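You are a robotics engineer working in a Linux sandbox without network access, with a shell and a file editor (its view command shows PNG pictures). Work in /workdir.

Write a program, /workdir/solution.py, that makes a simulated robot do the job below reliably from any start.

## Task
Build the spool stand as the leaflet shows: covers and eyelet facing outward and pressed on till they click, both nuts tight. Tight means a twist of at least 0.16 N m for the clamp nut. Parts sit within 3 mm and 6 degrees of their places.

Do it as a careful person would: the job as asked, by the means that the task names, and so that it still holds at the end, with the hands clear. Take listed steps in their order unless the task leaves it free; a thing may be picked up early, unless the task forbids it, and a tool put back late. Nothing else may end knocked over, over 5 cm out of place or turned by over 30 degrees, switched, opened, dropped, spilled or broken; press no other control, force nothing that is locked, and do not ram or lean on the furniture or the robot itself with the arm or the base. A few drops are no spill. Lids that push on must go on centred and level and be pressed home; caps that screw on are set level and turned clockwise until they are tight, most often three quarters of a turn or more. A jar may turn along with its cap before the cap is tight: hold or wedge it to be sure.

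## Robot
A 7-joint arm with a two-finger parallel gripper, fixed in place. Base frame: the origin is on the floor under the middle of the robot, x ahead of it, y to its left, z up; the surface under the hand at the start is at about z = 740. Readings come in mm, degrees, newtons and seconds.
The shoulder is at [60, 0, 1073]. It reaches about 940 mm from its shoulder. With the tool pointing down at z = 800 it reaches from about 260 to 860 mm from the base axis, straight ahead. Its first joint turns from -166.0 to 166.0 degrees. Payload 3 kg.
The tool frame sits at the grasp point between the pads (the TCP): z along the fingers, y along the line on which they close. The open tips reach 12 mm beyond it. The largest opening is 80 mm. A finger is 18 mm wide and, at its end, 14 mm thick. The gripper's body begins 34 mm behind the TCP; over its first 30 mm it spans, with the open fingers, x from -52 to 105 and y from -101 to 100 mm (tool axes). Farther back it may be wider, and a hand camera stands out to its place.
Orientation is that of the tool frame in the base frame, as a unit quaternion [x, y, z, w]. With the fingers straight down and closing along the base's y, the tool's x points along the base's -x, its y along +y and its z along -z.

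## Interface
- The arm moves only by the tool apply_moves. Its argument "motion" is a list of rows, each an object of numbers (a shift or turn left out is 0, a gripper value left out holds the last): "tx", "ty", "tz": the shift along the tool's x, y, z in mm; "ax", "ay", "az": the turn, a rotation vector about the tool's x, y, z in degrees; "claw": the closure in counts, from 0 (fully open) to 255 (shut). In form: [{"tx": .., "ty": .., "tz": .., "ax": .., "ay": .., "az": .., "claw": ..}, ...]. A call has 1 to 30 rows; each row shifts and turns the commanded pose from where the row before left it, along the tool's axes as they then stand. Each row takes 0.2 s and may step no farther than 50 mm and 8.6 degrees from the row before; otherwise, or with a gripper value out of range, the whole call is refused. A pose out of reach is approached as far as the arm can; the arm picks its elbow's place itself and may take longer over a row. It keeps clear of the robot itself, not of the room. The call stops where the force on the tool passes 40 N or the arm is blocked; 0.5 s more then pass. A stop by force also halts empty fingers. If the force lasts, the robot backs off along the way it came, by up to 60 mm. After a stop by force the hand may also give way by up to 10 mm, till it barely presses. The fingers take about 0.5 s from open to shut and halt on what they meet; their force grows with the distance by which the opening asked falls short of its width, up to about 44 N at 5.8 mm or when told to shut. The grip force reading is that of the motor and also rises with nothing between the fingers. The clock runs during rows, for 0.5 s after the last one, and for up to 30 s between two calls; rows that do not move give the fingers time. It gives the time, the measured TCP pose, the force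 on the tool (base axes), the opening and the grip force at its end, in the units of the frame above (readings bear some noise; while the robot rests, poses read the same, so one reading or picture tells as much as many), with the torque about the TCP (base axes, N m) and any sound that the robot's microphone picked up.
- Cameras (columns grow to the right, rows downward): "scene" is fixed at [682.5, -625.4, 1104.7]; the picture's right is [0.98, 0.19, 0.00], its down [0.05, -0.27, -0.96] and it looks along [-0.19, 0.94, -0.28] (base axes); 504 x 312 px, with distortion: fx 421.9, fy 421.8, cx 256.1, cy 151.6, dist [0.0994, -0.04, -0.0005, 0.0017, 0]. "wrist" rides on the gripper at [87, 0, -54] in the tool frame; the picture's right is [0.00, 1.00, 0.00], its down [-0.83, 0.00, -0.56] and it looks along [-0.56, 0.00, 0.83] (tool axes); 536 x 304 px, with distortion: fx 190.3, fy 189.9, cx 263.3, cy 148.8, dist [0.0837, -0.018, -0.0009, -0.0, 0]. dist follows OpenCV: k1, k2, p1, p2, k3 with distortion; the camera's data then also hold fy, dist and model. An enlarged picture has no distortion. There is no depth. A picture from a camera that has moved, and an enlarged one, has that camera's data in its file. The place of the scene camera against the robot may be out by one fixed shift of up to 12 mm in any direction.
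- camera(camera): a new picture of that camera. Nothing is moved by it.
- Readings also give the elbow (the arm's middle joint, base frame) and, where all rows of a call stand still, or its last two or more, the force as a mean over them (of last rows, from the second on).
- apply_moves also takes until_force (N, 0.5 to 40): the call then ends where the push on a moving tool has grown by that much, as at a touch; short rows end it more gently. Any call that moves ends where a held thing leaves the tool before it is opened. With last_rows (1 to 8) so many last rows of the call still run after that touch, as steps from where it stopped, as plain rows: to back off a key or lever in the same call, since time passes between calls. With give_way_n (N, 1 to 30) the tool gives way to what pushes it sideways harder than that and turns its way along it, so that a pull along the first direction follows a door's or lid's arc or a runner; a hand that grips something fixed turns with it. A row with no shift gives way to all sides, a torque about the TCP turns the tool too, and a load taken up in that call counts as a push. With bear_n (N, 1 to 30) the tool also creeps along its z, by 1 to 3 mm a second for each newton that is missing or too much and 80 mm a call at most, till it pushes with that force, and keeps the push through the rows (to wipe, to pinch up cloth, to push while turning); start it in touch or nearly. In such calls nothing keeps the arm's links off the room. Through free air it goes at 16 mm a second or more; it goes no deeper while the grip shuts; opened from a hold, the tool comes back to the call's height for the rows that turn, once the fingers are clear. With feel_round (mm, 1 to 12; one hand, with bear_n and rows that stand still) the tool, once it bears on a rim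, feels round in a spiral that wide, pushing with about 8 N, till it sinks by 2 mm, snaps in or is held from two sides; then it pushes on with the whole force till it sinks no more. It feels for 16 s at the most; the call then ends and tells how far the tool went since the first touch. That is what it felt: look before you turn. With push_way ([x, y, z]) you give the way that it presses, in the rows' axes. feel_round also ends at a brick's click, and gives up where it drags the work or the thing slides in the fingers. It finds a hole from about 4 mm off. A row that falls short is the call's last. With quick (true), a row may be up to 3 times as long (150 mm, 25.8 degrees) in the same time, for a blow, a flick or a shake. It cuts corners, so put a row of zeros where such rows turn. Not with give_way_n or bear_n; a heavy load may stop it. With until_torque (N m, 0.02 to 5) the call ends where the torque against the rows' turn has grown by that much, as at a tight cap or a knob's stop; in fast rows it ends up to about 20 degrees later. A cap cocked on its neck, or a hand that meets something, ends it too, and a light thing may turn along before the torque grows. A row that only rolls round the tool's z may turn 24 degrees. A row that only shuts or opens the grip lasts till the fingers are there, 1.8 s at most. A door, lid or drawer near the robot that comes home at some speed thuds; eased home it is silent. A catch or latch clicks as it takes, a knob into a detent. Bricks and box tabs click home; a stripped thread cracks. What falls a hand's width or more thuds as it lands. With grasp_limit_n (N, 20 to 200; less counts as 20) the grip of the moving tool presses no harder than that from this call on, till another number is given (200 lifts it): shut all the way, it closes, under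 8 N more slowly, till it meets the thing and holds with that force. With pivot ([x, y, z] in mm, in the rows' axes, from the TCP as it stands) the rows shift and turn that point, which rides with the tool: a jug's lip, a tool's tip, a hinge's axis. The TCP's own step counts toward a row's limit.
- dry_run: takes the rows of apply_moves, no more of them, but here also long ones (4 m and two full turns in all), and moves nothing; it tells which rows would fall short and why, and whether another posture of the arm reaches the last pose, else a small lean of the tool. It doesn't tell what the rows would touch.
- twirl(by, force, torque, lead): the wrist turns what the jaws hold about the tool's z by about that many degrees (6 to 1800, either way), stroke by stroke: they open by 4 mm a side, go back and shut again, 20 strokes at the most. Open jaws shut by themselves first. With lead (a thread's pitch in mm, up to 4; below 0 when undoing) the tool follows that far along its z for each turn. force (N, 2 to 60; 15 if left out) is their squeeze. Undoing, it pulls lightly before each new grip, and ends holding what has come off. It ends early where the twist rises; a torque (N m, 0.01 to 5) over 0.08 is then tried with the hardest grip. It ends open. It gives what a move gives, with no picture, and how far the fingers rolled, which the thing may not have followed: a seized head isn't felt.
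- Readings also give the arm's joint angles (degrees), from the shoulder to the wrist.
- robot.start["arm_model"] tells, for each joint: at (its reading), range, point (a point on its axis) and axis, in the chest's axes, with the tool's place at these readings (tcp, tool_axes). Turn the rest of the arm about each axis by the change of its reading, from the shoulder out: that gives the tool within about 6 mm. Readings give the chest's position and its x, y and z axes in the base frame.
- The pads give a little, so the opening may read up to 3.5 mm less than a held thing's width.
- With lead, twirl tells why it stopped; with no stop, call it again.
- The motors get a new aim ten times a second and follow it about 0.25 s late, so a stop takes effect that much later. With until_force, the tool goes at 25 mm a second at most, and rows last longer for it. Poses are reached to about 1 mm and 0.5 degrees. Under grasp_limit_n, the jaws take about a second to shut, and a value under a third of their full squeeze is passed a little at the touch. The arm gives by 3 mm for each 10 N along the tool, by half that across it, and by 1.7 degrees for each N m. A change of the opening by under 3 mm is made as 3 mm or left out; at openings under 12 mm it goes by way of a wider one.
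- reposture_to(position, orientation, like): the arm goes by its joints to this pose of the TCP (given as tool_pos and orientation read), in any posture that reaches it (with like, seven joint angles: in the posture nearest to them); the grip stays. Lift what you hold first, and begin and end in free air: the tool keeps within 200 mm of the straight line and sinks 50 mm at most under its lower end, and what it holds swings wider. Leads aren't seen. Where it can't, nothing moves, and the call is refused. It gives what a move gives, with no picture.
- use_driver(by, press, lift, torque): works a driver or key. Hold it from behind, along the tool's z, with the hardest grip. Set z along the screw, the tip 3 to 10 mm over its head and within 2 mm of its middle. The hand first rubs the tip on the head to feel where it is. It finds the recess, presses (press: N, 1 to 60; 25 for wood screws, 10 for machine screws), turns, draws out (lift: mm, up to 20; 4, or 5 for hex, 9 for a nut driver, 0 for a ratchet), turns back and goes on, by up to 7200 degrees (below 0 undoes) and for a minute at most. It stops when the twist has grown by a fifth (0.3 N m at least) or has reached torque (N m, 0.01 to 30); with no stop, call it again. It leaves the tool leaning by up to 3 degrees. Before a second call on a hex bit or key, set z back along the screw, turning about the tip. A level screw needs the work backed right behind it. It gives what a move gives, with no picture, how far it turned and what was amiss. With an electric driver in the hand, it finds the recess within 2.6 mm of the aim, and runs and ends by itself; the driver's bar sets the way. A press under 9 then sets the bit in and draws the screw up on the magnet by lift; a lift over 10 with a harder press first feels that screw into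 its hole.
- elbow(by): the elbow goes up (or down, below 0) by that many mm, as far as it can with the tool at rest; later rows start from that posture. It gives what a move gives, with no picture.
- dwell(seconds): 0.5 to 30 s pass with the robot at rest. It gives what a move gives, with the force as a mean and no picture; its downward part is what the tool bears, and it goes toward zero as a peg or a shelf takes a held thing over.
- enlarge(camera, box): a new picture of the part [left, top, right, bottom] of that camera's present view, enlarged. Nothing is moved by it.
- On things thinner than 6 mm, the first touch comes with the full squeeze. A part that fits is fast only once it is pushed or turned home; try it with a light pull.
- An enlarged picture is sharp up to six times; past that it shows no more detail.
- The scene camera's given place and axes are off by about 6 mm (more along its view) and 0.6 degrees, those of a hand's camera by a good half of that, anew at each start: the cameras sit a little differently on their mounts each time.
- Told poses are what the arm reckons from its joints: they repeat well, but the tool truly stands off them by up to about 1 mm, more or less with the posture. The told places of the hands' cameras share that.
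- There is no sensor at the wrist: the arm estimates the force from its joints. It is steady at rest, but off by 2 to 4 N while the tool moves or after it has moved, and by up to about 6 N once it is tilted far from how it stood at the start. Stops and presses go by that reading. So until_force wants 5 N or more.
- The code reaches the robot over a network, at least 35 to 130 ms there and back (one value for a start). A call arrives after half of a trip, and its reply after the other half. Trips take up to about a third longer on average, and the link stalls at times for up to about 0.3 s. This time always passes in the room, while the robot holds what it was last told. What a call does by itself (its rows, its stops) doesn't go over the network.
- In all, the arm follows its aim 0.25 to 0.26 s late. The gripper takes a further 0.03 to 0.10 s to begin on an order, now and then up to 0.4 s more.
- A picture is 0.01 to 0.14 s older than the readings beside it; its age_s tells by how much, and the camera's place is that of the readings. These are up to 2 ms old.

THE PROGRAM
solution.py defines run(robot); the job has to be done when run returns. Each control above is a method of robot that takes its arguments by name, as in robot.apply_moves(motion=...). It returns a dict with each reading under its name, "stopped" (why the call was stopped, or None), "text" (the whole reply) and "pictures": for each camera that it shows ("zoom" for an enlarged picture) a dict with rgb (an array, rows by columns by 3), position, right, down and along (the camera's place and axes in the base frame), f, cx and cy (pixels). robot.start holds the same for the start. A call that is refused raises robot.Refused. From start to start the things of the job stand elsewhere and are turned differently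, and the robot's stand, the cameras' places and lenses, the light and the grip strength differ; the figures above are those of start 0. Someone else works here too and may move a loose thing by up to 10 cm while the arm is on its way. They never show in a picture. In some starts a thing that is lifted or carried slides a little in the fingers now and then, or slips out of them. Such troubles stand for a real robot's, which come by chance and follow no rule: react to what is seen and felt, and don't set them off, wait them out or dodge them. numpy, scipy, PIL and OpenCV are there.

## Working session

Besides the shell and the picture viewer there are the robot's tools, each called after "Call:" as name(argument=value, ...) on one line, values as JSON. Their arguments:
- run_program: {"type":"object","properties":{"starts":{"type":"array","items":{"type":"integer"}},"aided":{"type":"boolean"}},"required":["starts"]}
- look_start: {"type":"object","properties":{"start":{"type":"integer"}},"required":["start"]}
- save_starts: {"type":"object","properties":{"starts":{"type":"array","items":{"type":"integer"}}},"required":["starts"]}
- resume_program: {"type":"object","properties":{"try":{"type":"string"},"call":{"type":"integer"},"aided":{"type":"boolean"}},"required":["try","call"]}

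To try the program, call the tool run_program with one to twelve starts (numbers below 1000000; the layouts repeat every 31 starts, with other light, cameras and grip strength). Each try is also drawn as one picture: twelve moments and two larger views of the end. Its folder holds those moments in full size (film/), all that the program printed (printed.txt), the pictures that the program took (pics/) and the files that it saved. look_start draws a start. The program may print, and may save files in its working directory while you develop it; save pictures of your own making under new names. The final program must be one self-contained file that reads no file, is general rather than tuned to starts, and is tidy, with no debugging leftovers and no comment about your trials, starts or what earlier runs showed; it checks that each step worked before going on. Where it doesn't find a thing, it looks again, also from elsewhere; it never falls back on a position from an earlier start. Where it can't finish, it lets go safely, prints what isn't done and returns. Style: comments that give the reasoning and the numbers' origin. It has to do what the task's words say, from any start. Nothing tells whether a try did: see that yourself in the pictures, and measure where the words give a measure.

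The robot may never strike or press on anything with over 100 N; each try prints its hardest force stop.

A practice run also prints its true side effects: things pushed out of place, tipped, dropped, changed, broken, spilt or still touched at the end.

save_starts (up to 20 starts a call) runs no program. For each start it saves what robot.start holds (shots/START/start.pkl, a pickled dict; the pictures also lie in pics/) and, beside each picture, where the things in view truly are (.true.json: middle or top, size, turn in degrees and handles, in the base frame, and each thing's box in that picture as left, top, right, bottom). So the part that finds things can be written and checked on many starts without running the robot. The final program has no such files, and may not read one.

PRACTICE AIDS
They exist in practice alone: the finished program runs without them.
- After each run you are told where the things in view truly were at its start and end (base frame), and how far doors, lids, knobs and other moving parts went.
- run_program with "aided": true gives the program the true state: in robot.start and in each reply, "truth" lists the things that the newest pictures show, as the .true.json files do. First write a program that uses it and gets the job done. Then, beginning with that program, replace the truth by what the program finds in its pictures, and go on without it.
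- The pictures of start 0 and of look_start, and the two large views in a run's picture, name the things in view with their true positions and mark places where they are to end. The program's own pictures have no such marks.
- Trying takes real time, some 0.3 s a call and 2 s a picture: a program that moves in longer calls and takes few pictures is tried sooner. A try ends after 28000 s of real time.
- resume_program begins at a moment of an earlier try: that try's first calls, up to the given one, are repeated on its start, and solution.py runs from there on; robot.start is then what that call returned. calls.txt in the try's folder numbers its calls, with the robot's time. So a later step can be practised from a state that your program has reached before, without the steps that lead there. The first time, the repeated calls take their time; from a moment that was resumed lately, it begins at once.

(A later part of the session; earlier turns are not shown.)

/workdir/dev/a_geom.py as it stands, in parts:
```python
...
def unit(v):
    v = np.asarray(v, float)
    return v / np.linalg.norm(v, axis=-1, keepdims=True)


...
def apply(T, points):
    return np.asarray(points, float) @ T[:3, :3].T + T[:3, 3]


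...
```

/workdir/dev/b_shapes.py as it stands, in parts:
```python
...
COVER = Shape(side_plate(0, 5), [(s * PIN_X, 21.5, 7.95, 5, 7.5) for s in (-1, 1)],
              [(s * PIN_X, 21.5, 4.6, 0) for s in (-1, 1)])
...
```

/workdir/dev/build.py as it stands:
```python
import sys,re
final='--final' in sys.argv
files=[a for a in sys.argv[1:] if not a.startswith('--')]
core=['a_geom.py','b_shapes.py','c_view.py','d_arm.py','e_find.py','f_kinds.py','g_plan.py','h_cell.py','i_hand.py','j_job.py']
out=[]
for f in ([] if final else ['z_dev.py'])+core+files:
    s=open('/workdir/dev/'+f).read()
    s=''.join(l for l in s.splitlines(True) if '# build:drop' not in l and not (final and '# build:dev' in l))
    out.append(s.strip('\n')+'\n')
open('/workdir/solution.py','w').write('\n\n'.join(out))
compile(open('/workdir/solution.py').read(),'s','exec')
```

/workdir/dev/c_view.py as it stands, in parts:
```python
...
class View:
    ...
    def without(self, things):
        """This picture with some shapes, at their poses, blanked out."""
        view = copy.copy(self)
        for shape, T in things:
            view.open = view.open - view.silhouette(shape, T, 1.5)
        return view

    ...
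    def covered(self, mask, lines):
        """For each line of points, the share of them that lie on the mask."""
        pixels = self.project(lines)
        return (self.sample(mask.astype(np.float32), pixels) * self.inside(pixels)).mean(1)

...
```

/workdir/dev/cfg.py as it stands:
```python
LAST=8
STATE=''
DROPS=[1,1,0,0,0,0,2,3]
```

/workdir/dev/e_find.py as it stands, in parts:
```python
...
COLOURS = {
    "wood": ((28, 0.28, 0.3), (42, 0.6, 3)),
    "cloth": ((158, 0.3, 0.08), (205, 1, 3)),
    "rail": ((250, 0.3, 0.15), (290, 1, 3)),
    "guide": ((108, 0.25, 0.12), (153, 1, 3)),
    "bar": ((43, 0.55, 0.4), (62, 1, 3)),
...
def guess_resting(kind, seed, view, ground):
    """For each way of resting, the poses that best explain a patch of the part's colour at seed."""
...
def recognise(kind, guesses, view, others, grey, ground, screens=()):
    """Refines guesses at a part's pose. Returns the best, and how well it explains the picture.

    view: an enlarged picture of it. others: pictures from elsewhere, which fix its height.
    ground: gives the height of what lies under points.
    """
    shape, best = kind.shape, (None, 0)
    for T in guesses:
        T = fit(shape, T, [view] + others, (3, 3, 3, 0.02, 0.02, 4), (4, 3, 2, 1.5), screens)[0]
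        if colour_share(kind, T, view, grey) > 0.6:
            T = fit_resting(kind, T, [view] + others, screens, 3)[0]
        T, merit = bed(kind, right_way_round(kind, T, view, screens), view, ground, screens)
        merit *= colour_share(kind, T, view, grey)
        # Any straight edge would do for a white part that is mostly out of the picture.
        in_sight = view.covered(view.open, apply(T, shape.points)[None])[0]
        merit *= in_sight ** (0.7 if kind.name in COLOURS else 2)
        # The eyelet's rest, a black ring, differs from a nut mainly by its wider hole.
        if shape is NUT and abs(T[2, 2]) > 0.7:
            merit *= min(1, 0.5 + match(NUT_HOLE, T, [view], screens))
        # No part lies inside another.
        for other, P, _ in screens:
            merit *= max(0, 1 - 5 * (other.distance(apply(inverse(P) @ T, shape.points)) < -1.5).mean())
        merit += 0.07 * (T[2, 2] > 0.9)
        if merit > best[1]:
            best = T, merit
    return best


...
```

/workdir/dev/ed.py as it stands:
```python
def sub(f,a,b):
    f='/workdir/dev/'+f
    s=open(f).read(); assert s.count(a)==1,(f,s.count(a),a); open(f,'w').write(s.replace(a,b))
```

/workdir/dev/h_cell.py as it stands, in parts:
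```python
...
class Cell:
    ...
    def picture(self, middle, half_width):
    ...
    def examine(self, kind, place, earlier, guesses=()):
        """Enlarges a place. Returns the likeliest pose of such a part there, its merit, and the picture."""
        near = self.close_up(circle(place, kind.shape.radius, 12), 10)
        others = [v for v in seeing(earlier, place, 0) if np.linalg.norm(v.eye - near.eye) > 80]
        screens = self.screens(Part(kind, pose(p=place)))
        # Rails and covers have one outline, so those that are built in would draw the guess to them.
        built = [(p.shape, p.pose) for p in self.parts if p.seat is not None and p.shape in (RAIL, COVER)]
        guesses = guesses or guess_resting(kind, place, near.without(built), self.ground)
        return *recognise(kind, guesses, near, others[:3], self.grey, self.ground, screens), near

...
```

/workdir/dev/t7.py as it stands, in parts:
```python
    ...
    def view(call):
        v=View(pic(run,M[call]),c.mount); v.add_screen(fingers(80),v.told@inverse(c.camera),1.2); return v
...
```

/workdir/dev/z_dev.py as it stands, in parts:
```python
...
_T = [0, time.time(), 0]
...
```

View /tmp/m.png

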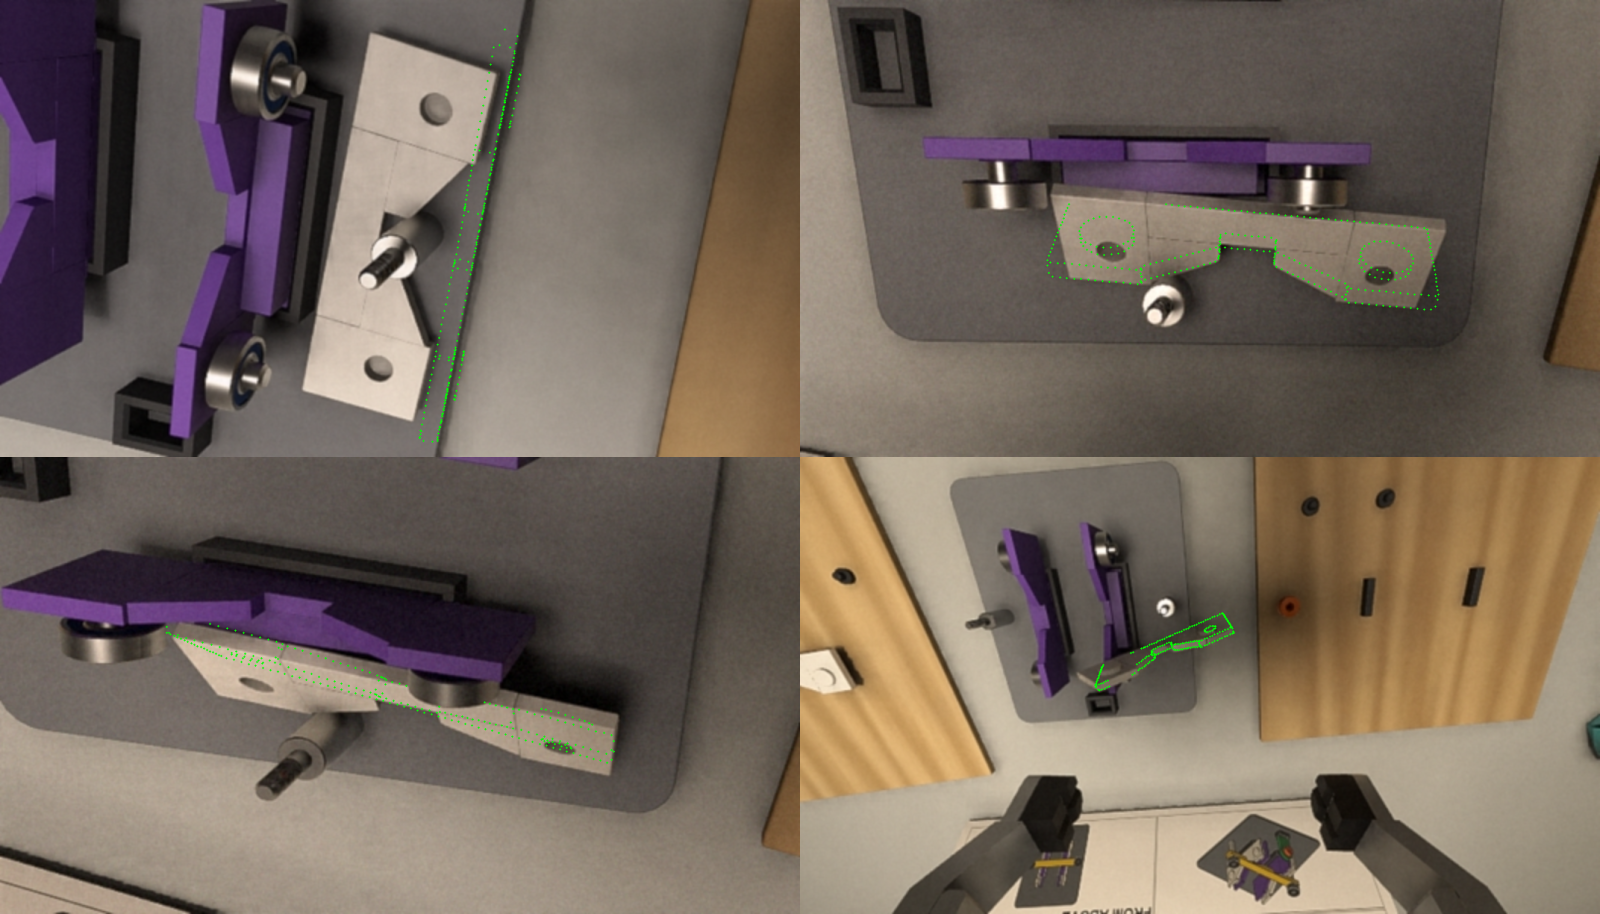

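```bash
cd /workdir/dev; PYTHONPATH=. python3 - <<'E'
from ed import sub
sub('h_cell.py','''        guesses = guesses or guess_resting(kind, place, near.without(built), self.ground)
''','''        guesses = [*guesses, *guess_resting(kind, place, near.without(built), self.ground)]
''')
E
cat x0.py; cat mk.py; cat z_dev.py; python3 t35.py 15 16 -v; ls t_find*; sed -n 1,30p t_find3.py
```

```text
def restore(robot):
    robot=Counting(robot); KIND={k.name:k for k in KINDS}
    if not STATE:
        start={k:v for k,v in robot.start.items() if k not in ('pictures','truth')}
        start['pictures']={'wrist':{**robot.start['pictures']['wrist'],'rgb':robot.start['pictures']['wrist']['rgb']*0}}
        _START[0]=start
        return robot,Builder(robot)
    S=pickle.loads(zlib.decompress(base64.b64decode(STATE))); start=_START[0]=S['start']; _T[2]=S['call']
    robot.start={**start,**{k:v for k,v in robot.start.items() if k!='pictures'}}
    c=Builder(robot)
    for n in 'mount grey boards base leaflet camera lens frame'.split(): setattr(c,n,S[n])
    c.fixed=Heights(S['fixed'].astype(np.float32)); c.rests=Heights(S['rests'].astype(np.float32))
    for n,T,seat in S['parts']:
        c.parts.append(Part(KIND[n],T)); c.parts[-1].seat=seat
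    if 'built' in S: S['seats']=[(i,True) for i in S['built'].values()]
    for s,(i,done) in zip(c.seats,S['seats']): s.part,s.done=None if i is None else c.parts[i],done
    c.last_seen={KIND[k]:v for k,v in S.get('last_seen',{}).items()}
    c.surveyed=True
    return robot,c
def truth(robot,c,name,near=70):
    r=robot.enlarge(camera='wrist',box=[130,50,400,204])
    return [(t['centre'],t['yaw'],t['tilt']) for t in r.get('truth',[]) if name in t['name'] and np.linalg.norm(np.array(t['centre'])-c.arm.place)<near]
# mk.py LAST [run k]
import sys,base64,pickle,zlib,subprocess
last=int(sys.argv[1]); st=''
if len(sys.argv)>2:
    b=open(f'/workdir/runs/{sys.argv[2]}/state_{sys.argv[3]}.bin','rb').read(); st=base64.b64encode(b).decode()
    print('resume at call',pickle.loads(zlib.decompress(b))['call'])
open('/workdir/dev/cfg.py','w').write(f'LAST={last}\nSTATE={st!r}\n')
subprocess.run(['python3','/workdir/dev/build.py','cfg.py','x0.py','e5.py'])
import pickle, time, base64, zlib
import numpy as np
np.set_printoptions(suppress=True, linewidth=200)
_LOG = []
_T = [0, time.time(), 0]
def LOG(*a):
    s = ' '.join(str(x) for x in a).replace('array', '').replace('np.float64', '')
    s = ' '.join(s.split()).replace('([', '[').replace('])', ']').replace('[ ', '[').replace(' ]', ']').replace(' ,', ',').replace('-0.,', '0,').replace('-0. ', '0 ').replace('-0.]', '0]').replace('.,', ',').replace('. ', ' ').replace('.]', ']').replace(',', '')
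    try:
        with open('log.txt', 'a') as f: f.write(f'{_T[0]:.0f} #{_T[2]} {s}\n')
    except OSError: pass
def NOTE(r):
    _T[0] = r['t']
    with open('joints.txt', 'a') as f: f.write(f"{_T[2]} {r['tool_pos']} {r['joint angles']} {r['elbow']}\n")
    extra = {k: v for k, v in r.items() if k not in ('stopped', 'text', 't', 'tool_pos', 'orientation', 'ft_force', 'wrist_torque', 'opening', 'grasp_force', 'joint angles', 'elbow', 'chest position', 'chest axes', 'arm_model', 'pictures', 'truth', 'mean force', "joints allow a turn about the tool's z of")}
    extra = {k: v for k, v in extra.items() if not k.startswith('stopped') and 'its own' not in k and 'so far' not in k}
    st = r['stopped']
    if st and 'by as much as was asked' in st: st = None
    if st or extra: LOG('   !', st, extra or '', r['ft_force'])
class Counting:
    def __init__(s, robot): s.r = robot; s.start = robot.start; s.Refused = robot.Refused
    def __getattr__(s, n):
        f = getattr(s.r, n)
        def call(**k):
            _T[2] += 1
            r = f(**k)
            if n == 'enlarge' and r.get('truth'):
                L = [(t['name'].split()[-1], *(int(x) for x in t['centre']), int(t['yaw']), t['tilt']) for t in r['truth'] if 'yaw' in t and 'tilt' in t and 'centre' in t]
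                with open('truth.txt', 'a') as o: o.write(f'{_T[2]} {L}\n')
            return r
        return call

def SHOW(tag, view, things, screens=()):
    import cv2
    im = (255 * (view.rgb / 255.) ** .6).astype(np.uint8)
    im = cv2.resize(im, None, fx=1.5, fy=1.5, interpolation=cv2.INTER_CUBIC)
    for k, (S, T) in enumerate(things):
        for p in view.visible_edges(S, T, screens)[1]:
            cv2.circle(im, tuple(np.round((p + .5) * 1.5 - .5).astype(int)), 1, [(255, 0, 0), (0, 255, 255), (255, 255, 0)][k % 3], -1)
    cv2.imwrite(f'ov{_T[2]:04d}_{tag}.jpg', im[..., ::-1])
def KEEP(tag, view, **k):
    pic = dict(rgb=view.rgb, f=view.f, cx=view.centre[0], cy=view.centre[1], position=view.told[:3, 3], right=view.told[:3, 0], down=view.told[:3, 1], along=view.told[:3, 2])
    import cv2
    pic['rgb'] = cv2.imencode('.png', view.rgb)[1]
    with open('keep.pkl', 'ab') as f: pickle.dump(dict(tag=tag, call=_T[2], pic=pic, mount=np.linalg.inv(view.told) @ view.pose, **k), f)

def TRACE(*a):
    try:
        with open('trace.txt', 'a') as f: f.write(f'{_T[0]:.0f} #{_T[2]} ' + ' '.join(str(x) for x in a) + '\n')
    except OSError: pass
class Enough(Exception): pass
_START = [None]
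def MARK(c, seat):
    k = c.seats.index(seat)
    if not c.held and not c.way_out:
        c.arm.send([{'tz': 0}])
        idx = {id(p): i for i, p in enumerate(c.parts)}
        S = dict(start=_START[0], mount=c.mount, grey=c.grey, boards=c.boards, base=c.base, leaflet=c.leaflet, parts=[(p.kind.name, p.pose, p.seat) for p in c.parts],
                 seats=[(idx.get(id(s.part)), s.done) for s in c.seats], last_seen={k.name: v for k, v in c.last_seen.items()}, fixed=c.fixed.z.astype(np.float16), rests=c.rests.z.astype(np.float16), camera=c.camera, lens=c.lens, frame=c.frame, call=_T[2])
        open(f'state_{_T[2]}.bin', 'wb').write(zlib.compress(pickle.dumps(S)))
    LOG('STEP', k, seat.kind.name, round(time.time() - _T[1]))
    if k >= LAST: raise Enough
      seed cover 0 [568. 494.] 0.11 (array([597.7, 507.5, 743.8]), array([-0.,  0.,  1.]))
      seed cover 2 [445. 521.] 0.07 (array([440.5, 510.4, 751.8]), array([0., 0., 1.]))
171 757 [] 0 4.4
      seed cover 0 [459. 518.] 0.48 (array([449.6, 513. , 765.8]), array([-0.  ,  1.  , -0.04]))
      seed cover 0 [573. 500.] 0.11 (array([601. , 521.5, 743.8]), array([ 0., -0.,  1.]))
      seed cover 0 [535. 405.] 0.22 (array([552.9, 400. , 743.8]), array([ 0., -0.,  1.]))
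      seed cover 0 [286. 736.] 0.07 (array([266.9, 768.7, 743.8]), array([-0.,  0.,  1.]))
      seed cover 2 [448. 528.] 0.63 (array([437.4, 523.5, 771.6]), array([-0.11,  0.99, -0.04]))
171 764 [(array([-8., -3., 10.]), array([-1.  ,  0.08, -0.04]))] 0 12.9
      cost 8.2
   plan 48.4 True False True
t_find.py
t_find2.py
t_find3.py
from t_find2 import *
import e_find
from types import SimpleNamespace as NS
K=[NS(name='rail',shape=RAIL,ups=[Z,Y,(0,.12,-1)],round=0,area=4000,coloured=.8,n='roller rail'),NS(name='cover',shape=COVER,ups=[Z,Y,-Z],round=0,area=3300,coloured=.8,n='rail cover'),
NS(name='bar',shape=BAR,ups=[Z,Y],round=0,area=2600,coloured=.8,n='clamp bar'),NS(name='guide',shape=GUIDE,ups=[Z,Y,-Z],round=0,area=1200,coloured=.7,n='filament guide'),
NS(name='eyelet',shape=EYELET,ups=[Z,Y,-Z],round=1,area=220,coloured=.6,n='guide eyelet'),NS(name='bearing',shape=BEARING,ups=[Z,Y],round=1,area=270,coloured=.25,n='roller bearing'),NS(name='nut',shape=NUT,ups=[Z,Y,-Z],round=1,area=480,coloured=.7,n='clamp nut')]
F=pickle.load(open('fit1.pkl','rb'))
for i in map(int,sys.argv[1:]):
    D,full,tiles=load(i); grey=table_colour(full); m,th,L=F[i]
    for v in full+tiles: v.pose=v.told@m
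    for k in K:
        t=time.time(); tried=[]; o=[]
        for seed,v in blobs(tiles,k.name,grey,TABLE+18,(.3*k.area,2.2*k.area)):
            if any(np.linalg.norm(seed-s)<max(14,k.shape.radius*.5) for s in tried): continue
            if LEAFLET.hides(apply(inverse(L),v.eye),apply(inverse(L),seed[None]-[0,0,14]),3)[0]: continue
            if min(np.linalg.norm(seed-T[:3,3]) for T in th)>300: continue
            if k.name=='nut' and BASE.distance(apply(inverse(th[0]),seed[None]-[0,0,12]))[0]<5: continue
            tried.append(seed); T,q=recognise(k,seed,v,tiles,grey,748)
            if T is None: continue
            c=apply(T,k.shape.middle); x=min([x for x in tr(i) if x['name']==k.n],key=lambda x:np.linalg.norm(c-x['centre']),default=None)
            d=c-x['centre'] if x else np.ones(3)*999
            o.append(f"{q:.2f}"+(f" {d.round()} {wrap(heading(T[:,0])-x['yaw'])*(not k.round):.0f} up{T[2,:3].round(1)}" if np.linalg.norm(d)<20 else ' x'))
        print(i,k.name,f'{time.time()-t:.1f}s',' | '.join(o).replace('. ',' ').replace('.]',']'))
```

```bash
cd /workdir/dev; PYTHONPATH=. python3 - <<'E'
from ed import sub
sub('e_find.py','''        # Any straight edge would do for a white part that is mostly out of the picture.
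        in_sight = view.covered(view.open, apply(T, shape.points)[None])[0]
        merit *= in_sight ** (0.7 if kind.name in COLOURS else 2)
''','''        # Any straight edge would do for a white part that is mostly out of the picture, or edge on.
        in_sight = view.covered(view.open, apply(T, shape.points)[None])[0]
        merit *= in_sight ** (0.7 if kind.name in COLOURS else 2)
        if shape is COVER:
            merit *= min(1, 0.7 + 1.5 * abs(unit(view.eye - apply(T, shape.middle)) @ T[:3, 2]))
''')
sub('z_dev.py','''            _T[2] += 1
''','''            _T[2] += 1
            if time.time() - _T[1] > globals().get('CAP', 9000): raise Enough
''')
E
python3 t35.py 0 18 | grep -v "^ "; python3 mk.py 8; echo "DROPS=[0,1,0,0,0,0,1,2]; CAP=4800" >> cfg.py; python3 build.py cfg.py x0.py e11.py; cd ..; python3 -c "import solution"
```

```text
155 277 [(array([ 1.,  0., -0.]), array([-0.98, -0.09,  0.16]))] 0 3.1
157 214 [(array([ 1., -1.,  0.]), array([-0.79,  0.01,  0.61]))] 0 9.1
171 1094 [(array([ 2.,  2., -0.]), array([ 1.  , -0.01, -0.  ]))] 0 8.5
160 1360 [(array([ 1.,  0., -0.]), array([-1.,  0.,  0.]))] 0 10.3
164 2630 [] 1 6.9
164 2638 [] 1 9.3
164 2646 [] 1 20.4
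170 1955 [] 0 6.9
170 1963 [(array([-1., -1., -0.]), array([0.71, 0.71, 0.  ]))] 0 5.2
173 726 [(array([0., 0., 1.]), array([ 0.89, -0.02, -0.45]))] 0 7.8
173 922 [(array([-0.,  0., -0.]), array([ 0.71, -0.7 ,  0.  ]))] 0 4.4
156 1097 [(array([-1.,  1., -0.]), array([ 0.96, -0.29,  0.  ]))] 0 7.6
158 735 [] 0 6.1
158 743 [] 0 3.1
158 749 [(array([ 3., -3., -0.]), array([-1.  , -0.08, -0.  ]))] 0 16.1
167 1106 [(array([-1.,  1., -0.]), array([1.  , 0.01, 0.  ]))] 0 7.9
157 2243 [(array([ 1.,  0., -0.]), array([ 1.  , -0.05,  0.  ]))] 0 8.6
157 2527 [(array([ 1., -0., -0.]), array([1., 0., 0.]))] 0 7.3
163 1056 [] 0 14.0
163 1064 [] 0 6.4
163 1072 [(array([-1.,  0., -0.]), array([ 0., -0., -1.]))] 0 13.5
156 876 [(array([  2.,   3., -11.]), array([ 0.93, -0.36, -0.07]))] 0 3.0
171 757 [] 0 4.3
171 764 [] 0 11.5
171 774 [] 0 18.3
172 715 [(array([ 0., -0., -0.]), array([ 1., -0.,  0.]))] 0 10.4
170 1722 [] 0 9.6
170 1732 [] 0 6.2
170 1739 [] 0 13.6
```

Call:
run_program(starts=[186,187,188,189,190,191,192,193,199,200,203,205], aided=true)

```text
start 186: the program ran to its end; ended at 2965 s after 1655 calls; force stops 0; side effects: none; picture: runs/045_start186/film.png
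truly, at the start (base frame, mm): spool stand base middle [524.0, 289.0, 767.0], turned -55.0 degrees; roller rail middle [425.0, 605.0, 756.0], turned 61.0 degrees; roller bearing middle [363.0, 364.0, 755.0], turned -46.0 degrees; roller bearing middle [325.0, 404.0, 755.0], turned -46.0 degrees; roller rail middle [833.0, 216.0, 754.0], turned -130.0 degrees; roller bearing middle [598.0, 108.0, 755.0], turned -38.0 degrees; roller bearing middle [642.0, 74.0, 755.0], turned -38.0 degrees; clamp bar middle [631.0, 4.0, 758.0], turned -38.0 degrees; filament guide middle [251.0, 391.0, 753.0], turned 44.0 degrees; rail cover middle [351.0, 478.0, 760.0], turned -46.0 degrees; clamp nut middle [429.0, 408.0, 754.0], turned -157.0 degrees; rail cover middle [712.0, 108.0, 760.0], turned -38.0 degrees; clamp nut middle [770.0, 18.0, 754.0], turned 28.0 degrees; guide eyelet middle [283.0, 343.0, 756.0], turned 71.0 degrees; stand clamp board middle [700.0, 92.0, 748.0], turned -38.0 degrees
truly, at the end (base frame, mm): spool stand base middle [524.0, 289.0, 767.0], turned -55.0 degrees; roller rail middle [506.0, 315.0, 772.0], turned -145.0 degrees; roller rail middle [541.0, 264.0, 772.0], turned 35.0 degrees; roller bearing middle [576.0, 287.0, 781.0], turned -142.0 degrees; roller bearing middle [539.0, 340.0, 781.0], turned 35.0 degrees; clamp bar middle [632.0, 4.0, 758.0], turned -38.0 degrees; filament guide middle [251.0, 391.0, 753.0], turned 44.0 degrees; rail cover middle [497.0, 337.0, 776.0], turned -90.0 degrees; clamp nut middle [429.0, 408.0, 754.0], turned -157.0 degrees; rail cover middle [546.0, 256.0, 778.0], turned 35.0 degrees; clamp nut middle [770.0, 18.0, 754.0], turned 28.0 degrees; guide eyelet middle [283.0, 343.0, 756.0], turned 71.0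 degrees; stand clamp board middle [699.0, 94.0, 748.0], turned -38.0 degrees; spool stand leaflet middle [720.0, 512.0, 873.0], turned -41.0 degrees; stand rail board middle [336.0, 463.0, 748.0], turned -46.0 degrees
enough

start 187: the program ran to its end; ended at 1631 s after 1014 calls; force stops 0; side effects: stand bearing1 is still touched; picture: runs/045_start187/film.png
truly, at the start (base frame, mm): spool stand base middle [532.0, 293.0, 767.0], turned 54.0 degrees; roller rail middle [428.0, 590.0, 756.0], turned 61.0 degrees; roller bearing middle [354.0, 367.0, 755.0], turned -45.0 degrees; roller bearing middle [315.0, 406.0, 755.0], turned -45.0 degrees; roller rail middle [801.0, 153.0, 757.0], turned -12.0 degrees; roller bearing middle [613.0, 116.0, 755.0], turned -47.0 degrees; roller bearing middle [651.0, 76.0, 755.0], turned -47.0 degrees; clamp bar middle [630.0, 8.0, 758.0], turned -47.0 degrees; filament guide middle [240.0, 395.0, 753.0], turned 88.0 degrees; rail cover middle [341.0, 480.0, 760.0], turned -45.0 degrees; clamp nut middle [162.0, 440.0, 754.0], turned 7.0 degrees; rail cover middle [726.0, 99.0, 760.0], turned -47.0 degrees; clamp nut middle [708.0, 3.0, 754.0], turned 103.0 degrees; guide eyelet middle [339.0, 326.0, 756.0], turned 12.0 degrees; stand rail board middle [326.0, 466.0, 748.0], turned -45.0 degrees; stand clamp board middle [711.0, 85.0, 748.0], turned -47.0 degrees
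truly, at the end (base frame, mm): spool stand base middle [437.0, 356.0, 776.0], turned 99.0 degrees; roller rail middle [442.0, 326.0, 780.0], turned 8.0 degrees; roller bearing middle [391.0, 383.0, 794.0], turned 9.0 degrees; roller bearing middle [445.0, 368.0, 965.0], turned 173.0 degrees; roller rail middle [432.0, 387.0, 782.0], turned -171.0 degrees; roller bearing middle [474.0, 396.0, 788.0], turned 10.0 degrees; roller bearing middle [525.0, 231.0, 743.0], turned 54.0 degrees; clamp bar middle [630.0, 8.0, 758.0], turned -47.0 degrees; filament guide middle [241.0, 396.0, 753.0], turned 88.0 degrees; rail cover middle [389.0, 407.0, 778.0], turned 178.0 degrees; clamp nut middle [162.0, 440.0, 754.0], turned 7.0 degrees; rail cover middle [727.0, 98.0, 760.0], turned -46.0 degrees; clamp nut middle [708.0, 3.0, 754.0], turned 103.0 degrees; guide eyelet middle [330.0, 324.0, 756.0], turned 7.0 degrees; stand rail board middle [326.0, 466.0, 748.0], turned -45.0 degrees; spool stand leaflet middle [742.0, 518.0, 873.0], turned -39.0 degrees
failed Setback("the base wasn't where it had been") 2

start 188: the program ran to its end; ended at 1532 s after 973 calls; force stops 0; side effects: none; picture: runs/045_start188/film.png
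truly, at the start (base frame, mm): spool stand base middle [548.0, 478.0, 767.0], turned -39.0 degrees; roller rail middle [425.0, 712.0, 757.0], turned 129.0 degrees; roller bearing middle [394.0, 544.0, 755.0], turned -46.0 degrees; roller bearing middle [356.0, 584.0, 755.0], turned -46.0 degrees; roller rail middle [846.0, 352.0, 757.0], turned -71.0 degrees; roller bearing middle [645.0, 330.0, 755.0], turned -58.0 degrees; roller bearing middle [673.0, 283.0, 755.0], turned -58.0 degrees; clamp bar middle [639.0, 221.0, 758.0], turned -58.0 degrees; filament guide middle [264.0, 575.0, 753.0], turned 161.0 degrees; rail cover middle [383.0, 657.0, 760.0], turned -46.0 degrees; clamp nut middle [374.0, 783.0, 754.0], turned -118.0 degrees; rail cover middle [752.0, 291.0, 760.0], turned -58.0 degrees; clamp nut middle [797.0, 185.0, 754.0], turned -140.0 degrees; guide eyelet middle [328.0, 605.0, 756.0], turned 39.0 degrees
truly, at the end (base frame, mm): spool stand base middle [548.0, 478.0, 767.0], turned -39.0 degrees; roller rail middle [572.0, 458.0, 772.0], turned 51.0 degrees; roller bearing middle [496.0, 466.0, 781.0], turned 140.0 degrees; roller rail middle [523.0, 498.0, 772.0], turned -129.0 degrees; roller bearing middle [549.0, 531.0, 781.0], turned -133.0 degrees; clamp bar middle [639.0, 221.0, 758.0], turned -58.0 degrees; filament guide middle [264.0, 574.0, 753.0], turned 161.0 degrees; rail cover middle [516.0, 503.0, 778.0], turned -129.0 degrees; clamp nut middle [374.0, 782.0, 754.0], turned -118.0 degrees; rail cover middle [579.0, 452.0, 778.0], turned 51.0 degrees; clamp nut middle [797.0, 185.0, 754.0], turned -140.0 degrees; guide eyelet middle [329.0, 605.0, 756.0], turned 40.0 degrees; stand rail board middle [368.0, 642.0, 748.0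], turned -46.0 degrees; spool stand leaflet middle [759.0, 715.0, 873.0], turned -44.0 degrees; stand clamp board middle [734.0, 280.0, 748.0], turned -58.0 degrees
enough

start 189: the program ran to its end; ended at 1359 s after 918 calls; force stops 0; side effects: none; picture: runs/045_start189/film.png
truly, at the start (base frame, mm): spool stand base middle [539.0, 340.0, 767.0], turned 131.0 degrees; roller rail middle [471.0, 696.0, 749.0], turned -126.0 degrees; roller bearing middle [374.0, 449.0, 755.0], turned -35.0 degrees; roller bearing middle [329.0, 481.0, 755.0], turned -35.0 degrees; roller rail middle [837.0, 242.0, 754.0], turned 75.0 degrees; roller bearing middle [597.0, 155.0, 755.0], turned -45.0 degrees; roller bearing middle [636.0, 116.0, 755.0], turned -45.0 degrees; clamp bar middle [616.0, 47.0, 758.0], turned -45.0 degrees; filament guide middle [277.0, 425.0, 753.0], turned -80.0 degrees; rail cover middle [342.0, 559.0, 760.0], turned -35.0 degrees; clamp nut middle [309.0, 523.0, 754.0], turned -77.0 degrees; rail cover middle [710.0, 140.0, 760.0], turned -45.0 degrees; clamp nut middle [736.0, 46.0, 754.0], turned -7.0 degrees; guide eyelet middle [409.0, 504.0, 756.0], turned 100.0 degrees; stand rail board middle [330.0, 542.0, 748.0], turned -35.0 degrees
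truly, at the end (base frame, mm): spool stand base middle [539.0, 340.0, 767.0], turned 131.0 degrees; roller rail middle [559.0, 317.0, 772.0], turned 41.0 degrees; roller bearing middle [528.0, 289.0, 781.0], turned -136.0 degrees; roller rail middle [518.0, 364.0, 772.0], turned -139.0 degrees; roller bearing middle [592.0, 344.0, 781.0], turned -135.0 degrees; clamp bar middle [616.0, 47.0, 758.0], turned -45.0 degrees; filament guide middle [277.0, 425.0, 753.0], turned -80.0 degrees; rail cover middle [512.0, 371.0, 778.0], turned -139.0 degrees; clamp nut middle [309.0, 523.0, 754.0], turned -77.0 degrees; rail cover middle [565.0, 310.0, 778.0], turned 41.0 degrees; clamp nut middle [736.0, 46.0, 754.0], turned -7.0 degrees; guide eyelet middle [409.0, 504.0, 756.0], turned 100.0 degrees; stand clamp board middle [696.0, 126.0, 748.0], turned -45.0 degrees; spool stand leaflet middle [741.0, 559.0, 873.0], turned -49.0 degrees; stand rail board middle [330.0, 542.0, 748.0], turned -35.0 degrees
enough

start 190: the program ran to its end; ended at 1891 s after 1213 calls; force stops 0; side effects: none; picture: runs/045_start190/film.png
truly, at the start (base frame, mm): spool stand base middle [562.0, 380.0, 767.0], turned -36.0 degrees; roller rail middle [447.0, 661.0, 757.0], turned 117.0 degrees; roller bearing middle [396.0, 464.0, 755.0], turned -48.0 degrees; roller bearing middle [359.0, 505.0, 755.0], turned -48.0 degrees; roller rail middle [897.0, 301.0, 756.0], turned -101.0 degrees; roller bearing middle [691.0, 215.0, 755.0], turned -47.0 degrees; roller bearing middle [729.0, 175.0, 755.0], turned -47.0 degrees; clamp bar middle [708.0, 107.0, 758.0], turned -47.0 degrees; filament guide middle [229.0, 514.0, 753.0], turned 122.0 degrees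; rail cover middle [387.0, 578.0, 760.0], turned -48.0 degrees; clamp nut middle [303.0, 535.0, 754.0], turned -142.0 degrees; rail cover middle [804.0, 198.0, 760.0], turned -47.0 degrees; clamp nut middle [737.0, 128.0, 754.0], turned -147.0 degrees; guide eyelet middle [456.0, 516.0, 756.0], turned 2.0 degrees; stand rail board middle [372.0, 564.0, 748.0], turned -48.0 degrees
truly, at the end (base frame, mm): spool stand base middle [562.0, 381.0, 767.0], turned -36.0 degrees; roller rail middle [587.0, 362.0, 772.0], turned 54.0 degrees; roller bearing middle [511.0, 366.0, 781.0], turned 57.0 degrees; roller rail middle [537.0, 399.0, 772.0], turned -126.0 degrees; roller bearing middle [560.0, 434.0, 781.0], turned 57.0 degrees; clamp bar middle [708.0, 107.0, 758.0], turned -47.0 degrees; filament guide middle [229.0, 515.0, 753.0], turned 122.0 degrees; rail cover middle [529.0, 404.0, 778.0], turned -126.0 degrees; clamp nut middle [303.0, 535.0, 754.0], turned -142.0 degrees; rail cover middle [595.0, 357.0, 778.0], turned 54.0 degrees; clamp nut middle [736.0, 127.0, 754.0], turned -147.0 degrees; guide eyelet middle [456.0, 516.0, 756.0], turned 2.0 degrees; stand rail board middle [372.0, 564.0, 748.0], turned -48.0 degrees; spool stand leaflet middle [732.0, 658.0, 873.0], turned -36.0 degrees; stand clamp board middle [789.0, 183.0, 748.0], turned -47.0 degrees
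enough

start 191: the program ran to its end; ended at 1494 s after 968 calls; force stops 0; side effects: none; picture: runs/045_start191/film.png
truly, at the start (base frame, mm): spool stand base middle [569.0, 380.0, 767.0], turned -43.0 degrees; roller rail middle [477.0, 725.0, 754.0], turned -89.0 degrees; roller bearing middle [373.0, 483.0, 755.0], turned -53.0 degrees; roller bearing middle [340.0, 526.0, 755.0], turned -53.0 degrees; roller rail middle [850.0, 269.0, 757.0], turned 161.0 degrees; roller bearing middle [659.0, 241.0, 755.0], turned -48.0 degrees; roller bearing middle [696.0, 201.0, 755.0], turned -48.0 degrees; clamp bar middle [674.0, 133.0, 758.0], turned -48.0 degrees; filament guide middle [252.0, 481.0, 753.0], turned -147.0 degrees; rail cover middle [374.0, 597.0, 760.0], turned -53.0 degrees; clamp nut middle [426.0, 524.0, 754.0], turned -156.0 degrees; rail cover middle [771.0, 222.0, 760.0], turned -48.0 degrees; clamp nut middle [814.0, 111.0, 754.0], turned 120.0 degrees; guide eyelet middle [313.0, 486.0, 756.0], turned 24.0 degrees; stand rail board middle [358.0, 584.0, 748.0], turned -53.0 degrees; teal t-shirt middle [211.0, 815.0, 784.0], its own corners (two of the hem, then the upper outer ends) [[284.0, 754.0, 743.0], [190.0, 809.0, 742.0], [360.0, 849.0, 752.0], [218.0, 724.0, 741.0]], the middle of its top edge [156.0, 916.0, 745.0], 12% lying open
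truly, at the end (base frame, mm): spool stand base middle [569.0, 380.0, 767.0], turned -43.0 degrees; roller rail middle [545.0, 401.0, 772.0], turned -132.0 degrees; roller bearing middle [516.0, 371.0, 781.0], turned 49.0 degrees; roller bearing middle [573.0, 433.0, 781.0], turned 51.0 degrees; roller rail middle [592.0, 359.0, 772.0], turned 47.0 degrees; clamp bar middle [674.0, 133.0, 758.0], turned -48.0 degrees; filament guide middle [252.0, 481.0, 753.0], turned -147.0 degrees; rail cover middle [539.0, 407.0, 778.0], turned -132.0 degrees; clamp nut middle [426.0, 524.0, 754.0], turned -156.0 degrees; rail cover middle [598.0, 353.0, 778.0], turned 47.0 degrees; clamp nut middle [814.0, 111.0, 754.0], turned 120.0 degrees; guide eyelet middle [313.0, 486.0, 756.0], turned 24.0 degrees; stand rail board middle [358.0, 585.0, 748.0], turned -53.0 degrees; stand clamp board middle [756.0, 209.0, 748.0], turned -48.0 degrees; spool stand leaflet middle [791.0, 615.0, 873.0], turned -40.0 degrees
enough

start 192: the program ran to its end; ended at 1324 s after 885 calls; force stops 0; side effects: stand cover1 is still touched; picture: runs/045_start192/film.png
truly, at the start (base frame, mm): spool stand base middle [633.0, 393.0, 767.0], turned -131.0 degrees; roller rail middle [495.0, 629.0, 757.0], turned -44.0 degrees; roller bearing middle [458.0, 461.0, 755.0], turned -44.0 degrees; roller bearing middle [418.0, 499.0, 755.0], turned -44.0 degrees; roller rail middle [894.0, 263.0, 757.0], turned -48.0 degrees; roller bearing middle [725.0, 230.0, 755.0], turned -48.0 degrees; roller bearing middle [762.0, 190.0, 755.0], turned -48.0 degrees; clamp bar middle [740.0, 122.0, 758.0], turned -48.0 degrees; filament guide middle [342.0, 520.0, 753.0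], turned -7.0 degrees; rail cover middle [442.0, 574.0, 760.0], turned -44.0 degrees; clamp nut middle [505.0, 509.0, 754.0], turned -92.0 degrees; rail cover middle [837.0, 211.0, 760.0], turned -48.0 degrees; clamp nut middle [833.0, 48.0, 754.0], turned -117.0 degrees; guide eyelet middle [398.0, 540.0, 756.0], turned 25.0 degrees
truly, at the end (base frame, mm): spool stand base middle [633.0, 393.0, 767.0], turned -131.0 degrees; roller rail middle [613.0, 371.0, 772.0], turned -41.0 degrees; roller bearing middle [581.0, 398.0, 782.0], turned -41.0 degrees; roller rail middle [654.0, 417.0, 772.0], turned 139.0 degrees; roller bearing middle [644.0, 342.0, 782.0], turned 139.0 degrees; clamp bar middle [740.0, 122.0, 758.0], turned -48.0 degrees; filament guide middle [342.0, 521.0, 753.0], turned -8.0 degrees; rail cover middle [549.0, 378.0, 761.0], turned -17.0 degrees; clamp nut middle [506.0, 509.0, 754.0], turned -92.0 degrees; rail cover middle [602.0, 358.0, 794.0], turned -41.0 degrees; clamp nut middle [833.0, 48.0, 754.0], turned -117.0 degrees; guide eyelet middle [399.0, 541.0, 756.0], turned 25.0 degrees; stand clamp board middle [822.0, 198.0, 748.0], turned -48.0 degrees; stand rail board middle [428.0, 560.0, 748.0], turned -44.0 degrees; spool stand leaflet middle [836.0, 601.0, 873.0], turned -39.0 degrees
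failed Setback("stopped in row 8: the force on the tool changed by as much as was asked; the commanded pose now lies on the row's line, as far along as the tool got") 6

start 193: the program ran to its end; ended at 3104 s after 1937 calls; force stops 0; side effects: none; picture: runs/045_start193/film.png
truly, at the start (base frame, mm): spool stand base middle [503.0, 353.0, 767.0], turned -38.0 degrees; roller rail middle [412.0, 671.0, 757.0], turned -45.0 degrees; roller bearing middle [372.0, 449.0, 755.0], turned -44.0 degrees; roller bearing middle [333.0, 487.0, 755.0], turned -44.0 degrees; roller rail middle [808.0, 282.0, 755.0], turned 48.0 degrees; roller bearing middle [596.0, 156.0, 755.0], turned -36.0 degrees; roller bearing middle [640.0, 124.0, 755.0], turned -36.0 degrees; clamp bar middle [632.0, 53.0, 758.0], turned -36.0 degrees; filament guide middle [222.0, 470.0, 753.0], turned 54.0 degrees; rail cover middle [357.0, 562.0, 760.0], turned -44.0 degrees; clamp nut middle [287.0, 533.0, 754.0], turned -44.0 degrees; rail cover middle [710.0, 161.0, 760.0], turned -36.0 degrees; clamp nut middle [642.0, 225.0, 754.0], turned 133.0 degrees; guide eyelet middle [322.0, 439.0, 756.0], turned 48.0 degrees; stand clamp board middle [698.0, 144.0, 748.0], turned -36.0 degrees
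truly, at the end (base frame, mm): spool stand base middle [504.0, 353.0, 767.0], turned -38.0 degrees; roller rail middle [479.0, 372.0, 772.0], turned -128.0 degrees; roller bearing middle [555.0, 366.0, 781.0], turned 51.0 degrees; roller bearing middle [453.0, 340.0, 782.0], turned 53.0 degrees; roller rail middle [528.0, 334.0, 772.0], turned 52.0 degrees; roller bearing middle [505.0, 406.0, 782.0], turned 52.0 degrees; clamp bar middle [632.0, 53.0, 758.0], turned -36.0 degrees; filament guide middle [222.0, 470.0, 753.0], turned 54.0 degrees; rail cover middle [473.0, 369.0, 786.0], turned -77.0 degrees; clamp nut middle [287.0, 533.0, 754.0], turned -44.0 degrees; rail cover middle [535.0, 328.0, 778.0], turned 52.0 degrees; clamp nut middle [642.0, 225.0, 754.0], turned 133.0 degrees; guide eyelet middle [322.0, 439.0, 756.0], turned 48.0 degrees; stand clamp board middle [698.0, 144.0, 748.0], turned -36.0 degrees
enough

start 199: the program ran to its end; ended at 1369 s after 936 calls; force stops 0; side effects: none; picture: runs/045_start199/film.png
truly, at the start (base frame, mm): spool stand base middle [596.0, 391.0, 767.0], turned -46.0 degrees; roller rail middle [474.0, 638.0, 757.0], turned -175.0 degrees; roller bearing middle [430.0, 437.0, 755.0], turned -45.0 degrees; roller bearing middle [391.0, 476.0, 755.0], turned -45.0 degrees; roller rail middle [861.0, 229.0, 757.0], turned -70.0 degrees; roller bearing middle [655.0, 171.0, 755.0], turned -49.0 degrees; roller bearing middle [692.0, 130.0, 755.0], turned -49.0 degrees; clamp bar middle [668.0, 63.0, 758.0], turned -49.0 degrees; filament guide middle [346.0, 435.0, 753.0], turned -22.0 degrees; rail cover middle [416.0, 550.0, 760.0], turned -45.0 degrees; clamp nut middle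 [257.0, 472.0, 754.0], turned -138.0 degrees; rail cover middle [768.0, 150.0, 760.0], turned -49.0 degrees; clamp nut middle [776.0, 10.0, 754.0], turned -2.0 degrees; guide eyelet middle [585.0, 542.0, 756.0], turned -139.0 degrees; stand clamp board middle [752.0, 136.0, 748.0], turned -49.0 degrees
truly, at the end (base frame, mm): spool stand base middle [596.0, 391.0, 767.0], turned -46.0 degrees; roller rail middle [574.0, 414.0, 772.0], turned -136.0 degrees; roller bearing middle [544.0, 385.0, 781.0], turned 131.0 degrees; roller rail middle [618.0, 368.0, 772.0], turned 44.0 degrees; roller bearing middle [604.0, 443.0, 781.0], turned 48.0 degrees; clamp bar middle [668.0, 63.0, 758.0], turned -49.0 degrees; filament guide middle [346.0, 435.0, 753.0], turned -22.0 degrees; rail cover middle [568.0, 420.0, 778.0], turned -136.0 degrees; clamp nut middle [257.0, 472.0, 754.0], turned -138.0 degrees; rail cover middle [624.0, 362.0, 778.0], turned 44.0 degrees; clamp nut middle [776.0, 10.0, 754.0], turned -2.0 degrees; guide eyelet middle [586.0, 542.0, 756.0], turned -139.0 degrees; stand rail board middle [402.0, 536.0, 748.0], turned -45.0 degrees; spool stand leaflet middle [782.0, 542.0, 873.0], turned -44.0 degrees; stand clamp board middle [752.0, 136.0, 748.0], turned -49.0 degrees
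enough

start 200: the program ran to its end; ended at 1435 s after 924 calls; force stops 0; side effects: none; picture: runs/045_start200/film.png
truly, at the start (base frame, mm): spool stand base middle [578.0, 468.0, 767.0], turned -52.0 degrees; roller rail middle [438.0, 762.0, 757.0], turned -179.0 degrees; roller bearing middle [392.0, 538.0, 755.0], turned -45.0 degrees; roller bearing middle [353.0, 576.0, 755.0], turned -45.0 degrees; roller rail middle [792.0, 307.0, 757.0], turned -46.0 degrees; roller bearing middle [624.0, 270.0, 755.0], turned -46.0 degrees; roller bearing middle [662.0, 230.0, 755.0], turned -46.0 degrees; clamp bar middle [642.0, 162.0, 758.0], turned -46.0 degrees; filament guide middle [437.0, 582.0, 753.0], turned -47.0 degrees; rail cover middle [378.0, 651.0, 760.0], turned -45.0 degrees; clamp nut middle [211.0, 586.0, 754.0], turned 39.0 degrees; rail cover middle [737.0, 254.0, 760.0], turned -46.0 degrees; clamp nut middle [815.0, 200.0, 754.0], turned 24.0 degrees; guide eyelet middle [373.0, 502.0, 756.0], turned -94.0 degrees; stand rail board middle [364.0, 637.0, 748.0], turned -45.0 degrees; stand clamp board middle [723.0, 240.0, 748.0], turned -46.0 degrees
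truly, at the end (base frame, mm): spool stand base middle [578.0, 468.0, 767.0], turned -52.0 degrees; roller rail middle [558.0, 493.0, 772.0], turned -142.0 degrees; roller bearing middle [525.0, 467.0, 781.0], turned 127.0 degrees; roller rail middle [597.0, 443.0, 772.0], turned 38.0 degrees; roller bearing middle [590.0, 520.0, 781.0], turned 128.0 degrees; clamp bar middle [642.0, 162.0, 758.0], turned -46.0 degrees; filament guide middle [437.0, 582.0, 753.0], turned -47.0 degrees; rail cover middle [553.0, 500.0, 778.0], turned -142.0 degrees; clamp nut middle [211.0, 586.0, 754.0], turned 39.0 degrees; rail cover middle [603.0, 436.0, 778.0], turned 38.0 degrees; clamp nut middle [815.0, 200.0, 754.0], turned 24.0 degrees; guide eyelet middle [373.0, 502.0, 756.0], turned -94.0 degrees; stand rail board middle [364.0, 637.0, 748.0], turned -45.0 degrees; spool stand leaflet middle [756.0, 690.0, 873.0], turned -45.0 degrees; stand clamp board middle [723.0, 240.0, 748.0], turned -46.0 degrees
enough

start 203: the program ran to its end; ended at 1552 s after 958 calls; force stops 0; side effects: none; picture: runs/045_start203/film.png
truly, at the start (base frame, mm): spool stand base middle [547.0, 373.0, 767.0], turned -35.0 degrees; roller rail middle [421.0, 664.0, 757.0], turned 146.0 degrees; roller bearing middle [383.0, 465.0, 755.0], turned -45.0 degrees; roller bearing middle [344.0, 504.0, 755.0], turned -45.0 degrees; roller rail middle [835.0, 263.0, 757.0], turned -144.0 degrees; roller bearing middle [638.0, 231.0, 755.0], turned -47.0 degrees; roller bearing middle [676.0, 191.0, 755.0], turned -47.0 degrees; clamp bar middle [654.0, 123.0, 758.0], turned -47.0 degrees; filament guide middle [306.0, 473.0, 753.0], turned 41.0 degrees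; rail cover middle [369.0, 579.0, 760.0], turned -45.0 degrees; clamp nut middle [434.0, 512.0, 754.0], turned -3.0 degrees; rail cover middle [751.0, 213.0, 760.0], turned -47.0 degrees; clamp nut middle [560.0, 190.0, 754.0], turned -146.0 degrees; guide eyelet middle [501.0, 527.0, 756.0], turned 16.0 degrees; stand clamp board middle [736.0, 199.0, 748.0], turned -47.0 degrees
truly, at the end (base frame, mm): spool stand base middle [547.0, 373.0, 767.0], turned -35.0 degrees; roller rail middle [521.0, 391.0, 772.0], turned -125.0 degrees; roller bearing middle [496.0, 358.0, 781.0], turned -127.0 degrees; roller bearing middle [545.0, 426.0, 781.0], turned -129.0 degrees; roller rail middle [572.0, 355.0, 772.0], turned 54.0 degrees; clamp bar middle [654.0, 123.0, 758.0], turned -47.0 degrees; filament guide middle [307.0, 473.0, 753.0], turned 41.0 degrees; rail cover middle [514.0, 397.0, 778.0], turned -125.0 degrees; clamp nut middle [434.0, 512.0, 754.0], turned -3.0 degrees; rail cover middle [580.0, 350.0, 778.0], turned 54.0 degrees; clamp nut middle [560.0, 191.0, 754.0], turned -146.0 degrees; guide eyelet middle [501.0, 527.0, 756.0], turned 16.0 degrees; stand rail board middle [355.0, 564.0, 748.0], turned -45.0 degrees; spool stand leaflet middle [731.0, 612.0, 873.0], turned -39.0 degrees; stand clamp board middle [736.0, 199.0, 748.0], turned -47.0 degrees
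enough

start 205: the program ran to its end; ended at 1527 s after 943 calls; force stops 0; side effects: none; picture: runs/045_start205/film.png
truly, at the start (base frame, mm): spool stand base middle [637.0, 464.0, 767.0], turned 45.0 degrees; roller rail middle [445.0, 697.0, 757.0], turned 82.0 degrees; roller bearing middle [419.0, 505.0, 755.0], turned -35.0 degrees; roller bearing middle [374.0, 537.0, 755.0], turned -35.0 degrees; roller rail middle [878.0, 286.0, 757.0], turned 85.0 degrees; roller bearing middle [687.0, 263.0, 755.0], turned -51.0 degrees; roller bearing middle [722.0, 221.0, 755.0], turned -51.0 degrees; clamp bar middle [696.0, 154.0, 758.0], turned -51.0 degrees; filament guide middle [304.0, 511.0, 753.0], turned 55.0 degrees; rail cover middle [386.0, 615.0, 760.0], turned -35.0 degrees; clamp nut middle [321.0, 575.0, 754.0], turned -35.0 degrees; rail cover middle [798.0, 238.0, 760.0], turned -51.0 degrees; clamp nut middle [812.0, 105.0, 754.0], turned 124.0 degrees; guide eyelet middle [343.0, 464.0, 756.0], turned 30.0 degrees; stand rail board middle [374.0, 598.0, 748.0], turned -35.0 degrees
truly, at the end (base frame, mm): spool stand base middle [611.0, 442.0, 767.0], turned 44.0 degrees; roller rail middle [633.0, 464.0, 772.0], turned 134.0 degrees; roller bearing middle [558.0, 450.0, 781.0], turned -50.0 degrees; roller rail middle [588.0, 420.0, 772.0], turned -46.0 degrees; roller bearing middle [616.0, 389.0, 781.0], turned 136.0 degrees; clamp bar middle [696.0, 154.0, 758.0], turned -50.0 degrees; filament guide middle [304.0, 511.0, 753.0], turned 55.0 degrees; rail cover middle [581.0, 414.0, 778.0], turned -46.0 degrees; clamp nut middle [321.0, 575.0, 754.0], turned -35.0 degrees; rail cover middle [639.0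, 470.0, 778.0], turned 134.0 degrees; clamp nut middle [812.0, 105.0, 754.0], turned 124.0 degrees; guide eyelet middle [343.0, 464.0, 756.0], turned 30.0 degrees; stand clamp board middle [783.0, 225.0, 748.0], turned -51.0 degrees; stand rail board middle [374.0, 598.0, 748.0], turned -35.0 degrees; spool stand leaflet middle [814.0, 642.0, 873.0], turned -51.0 degrees
enough
```

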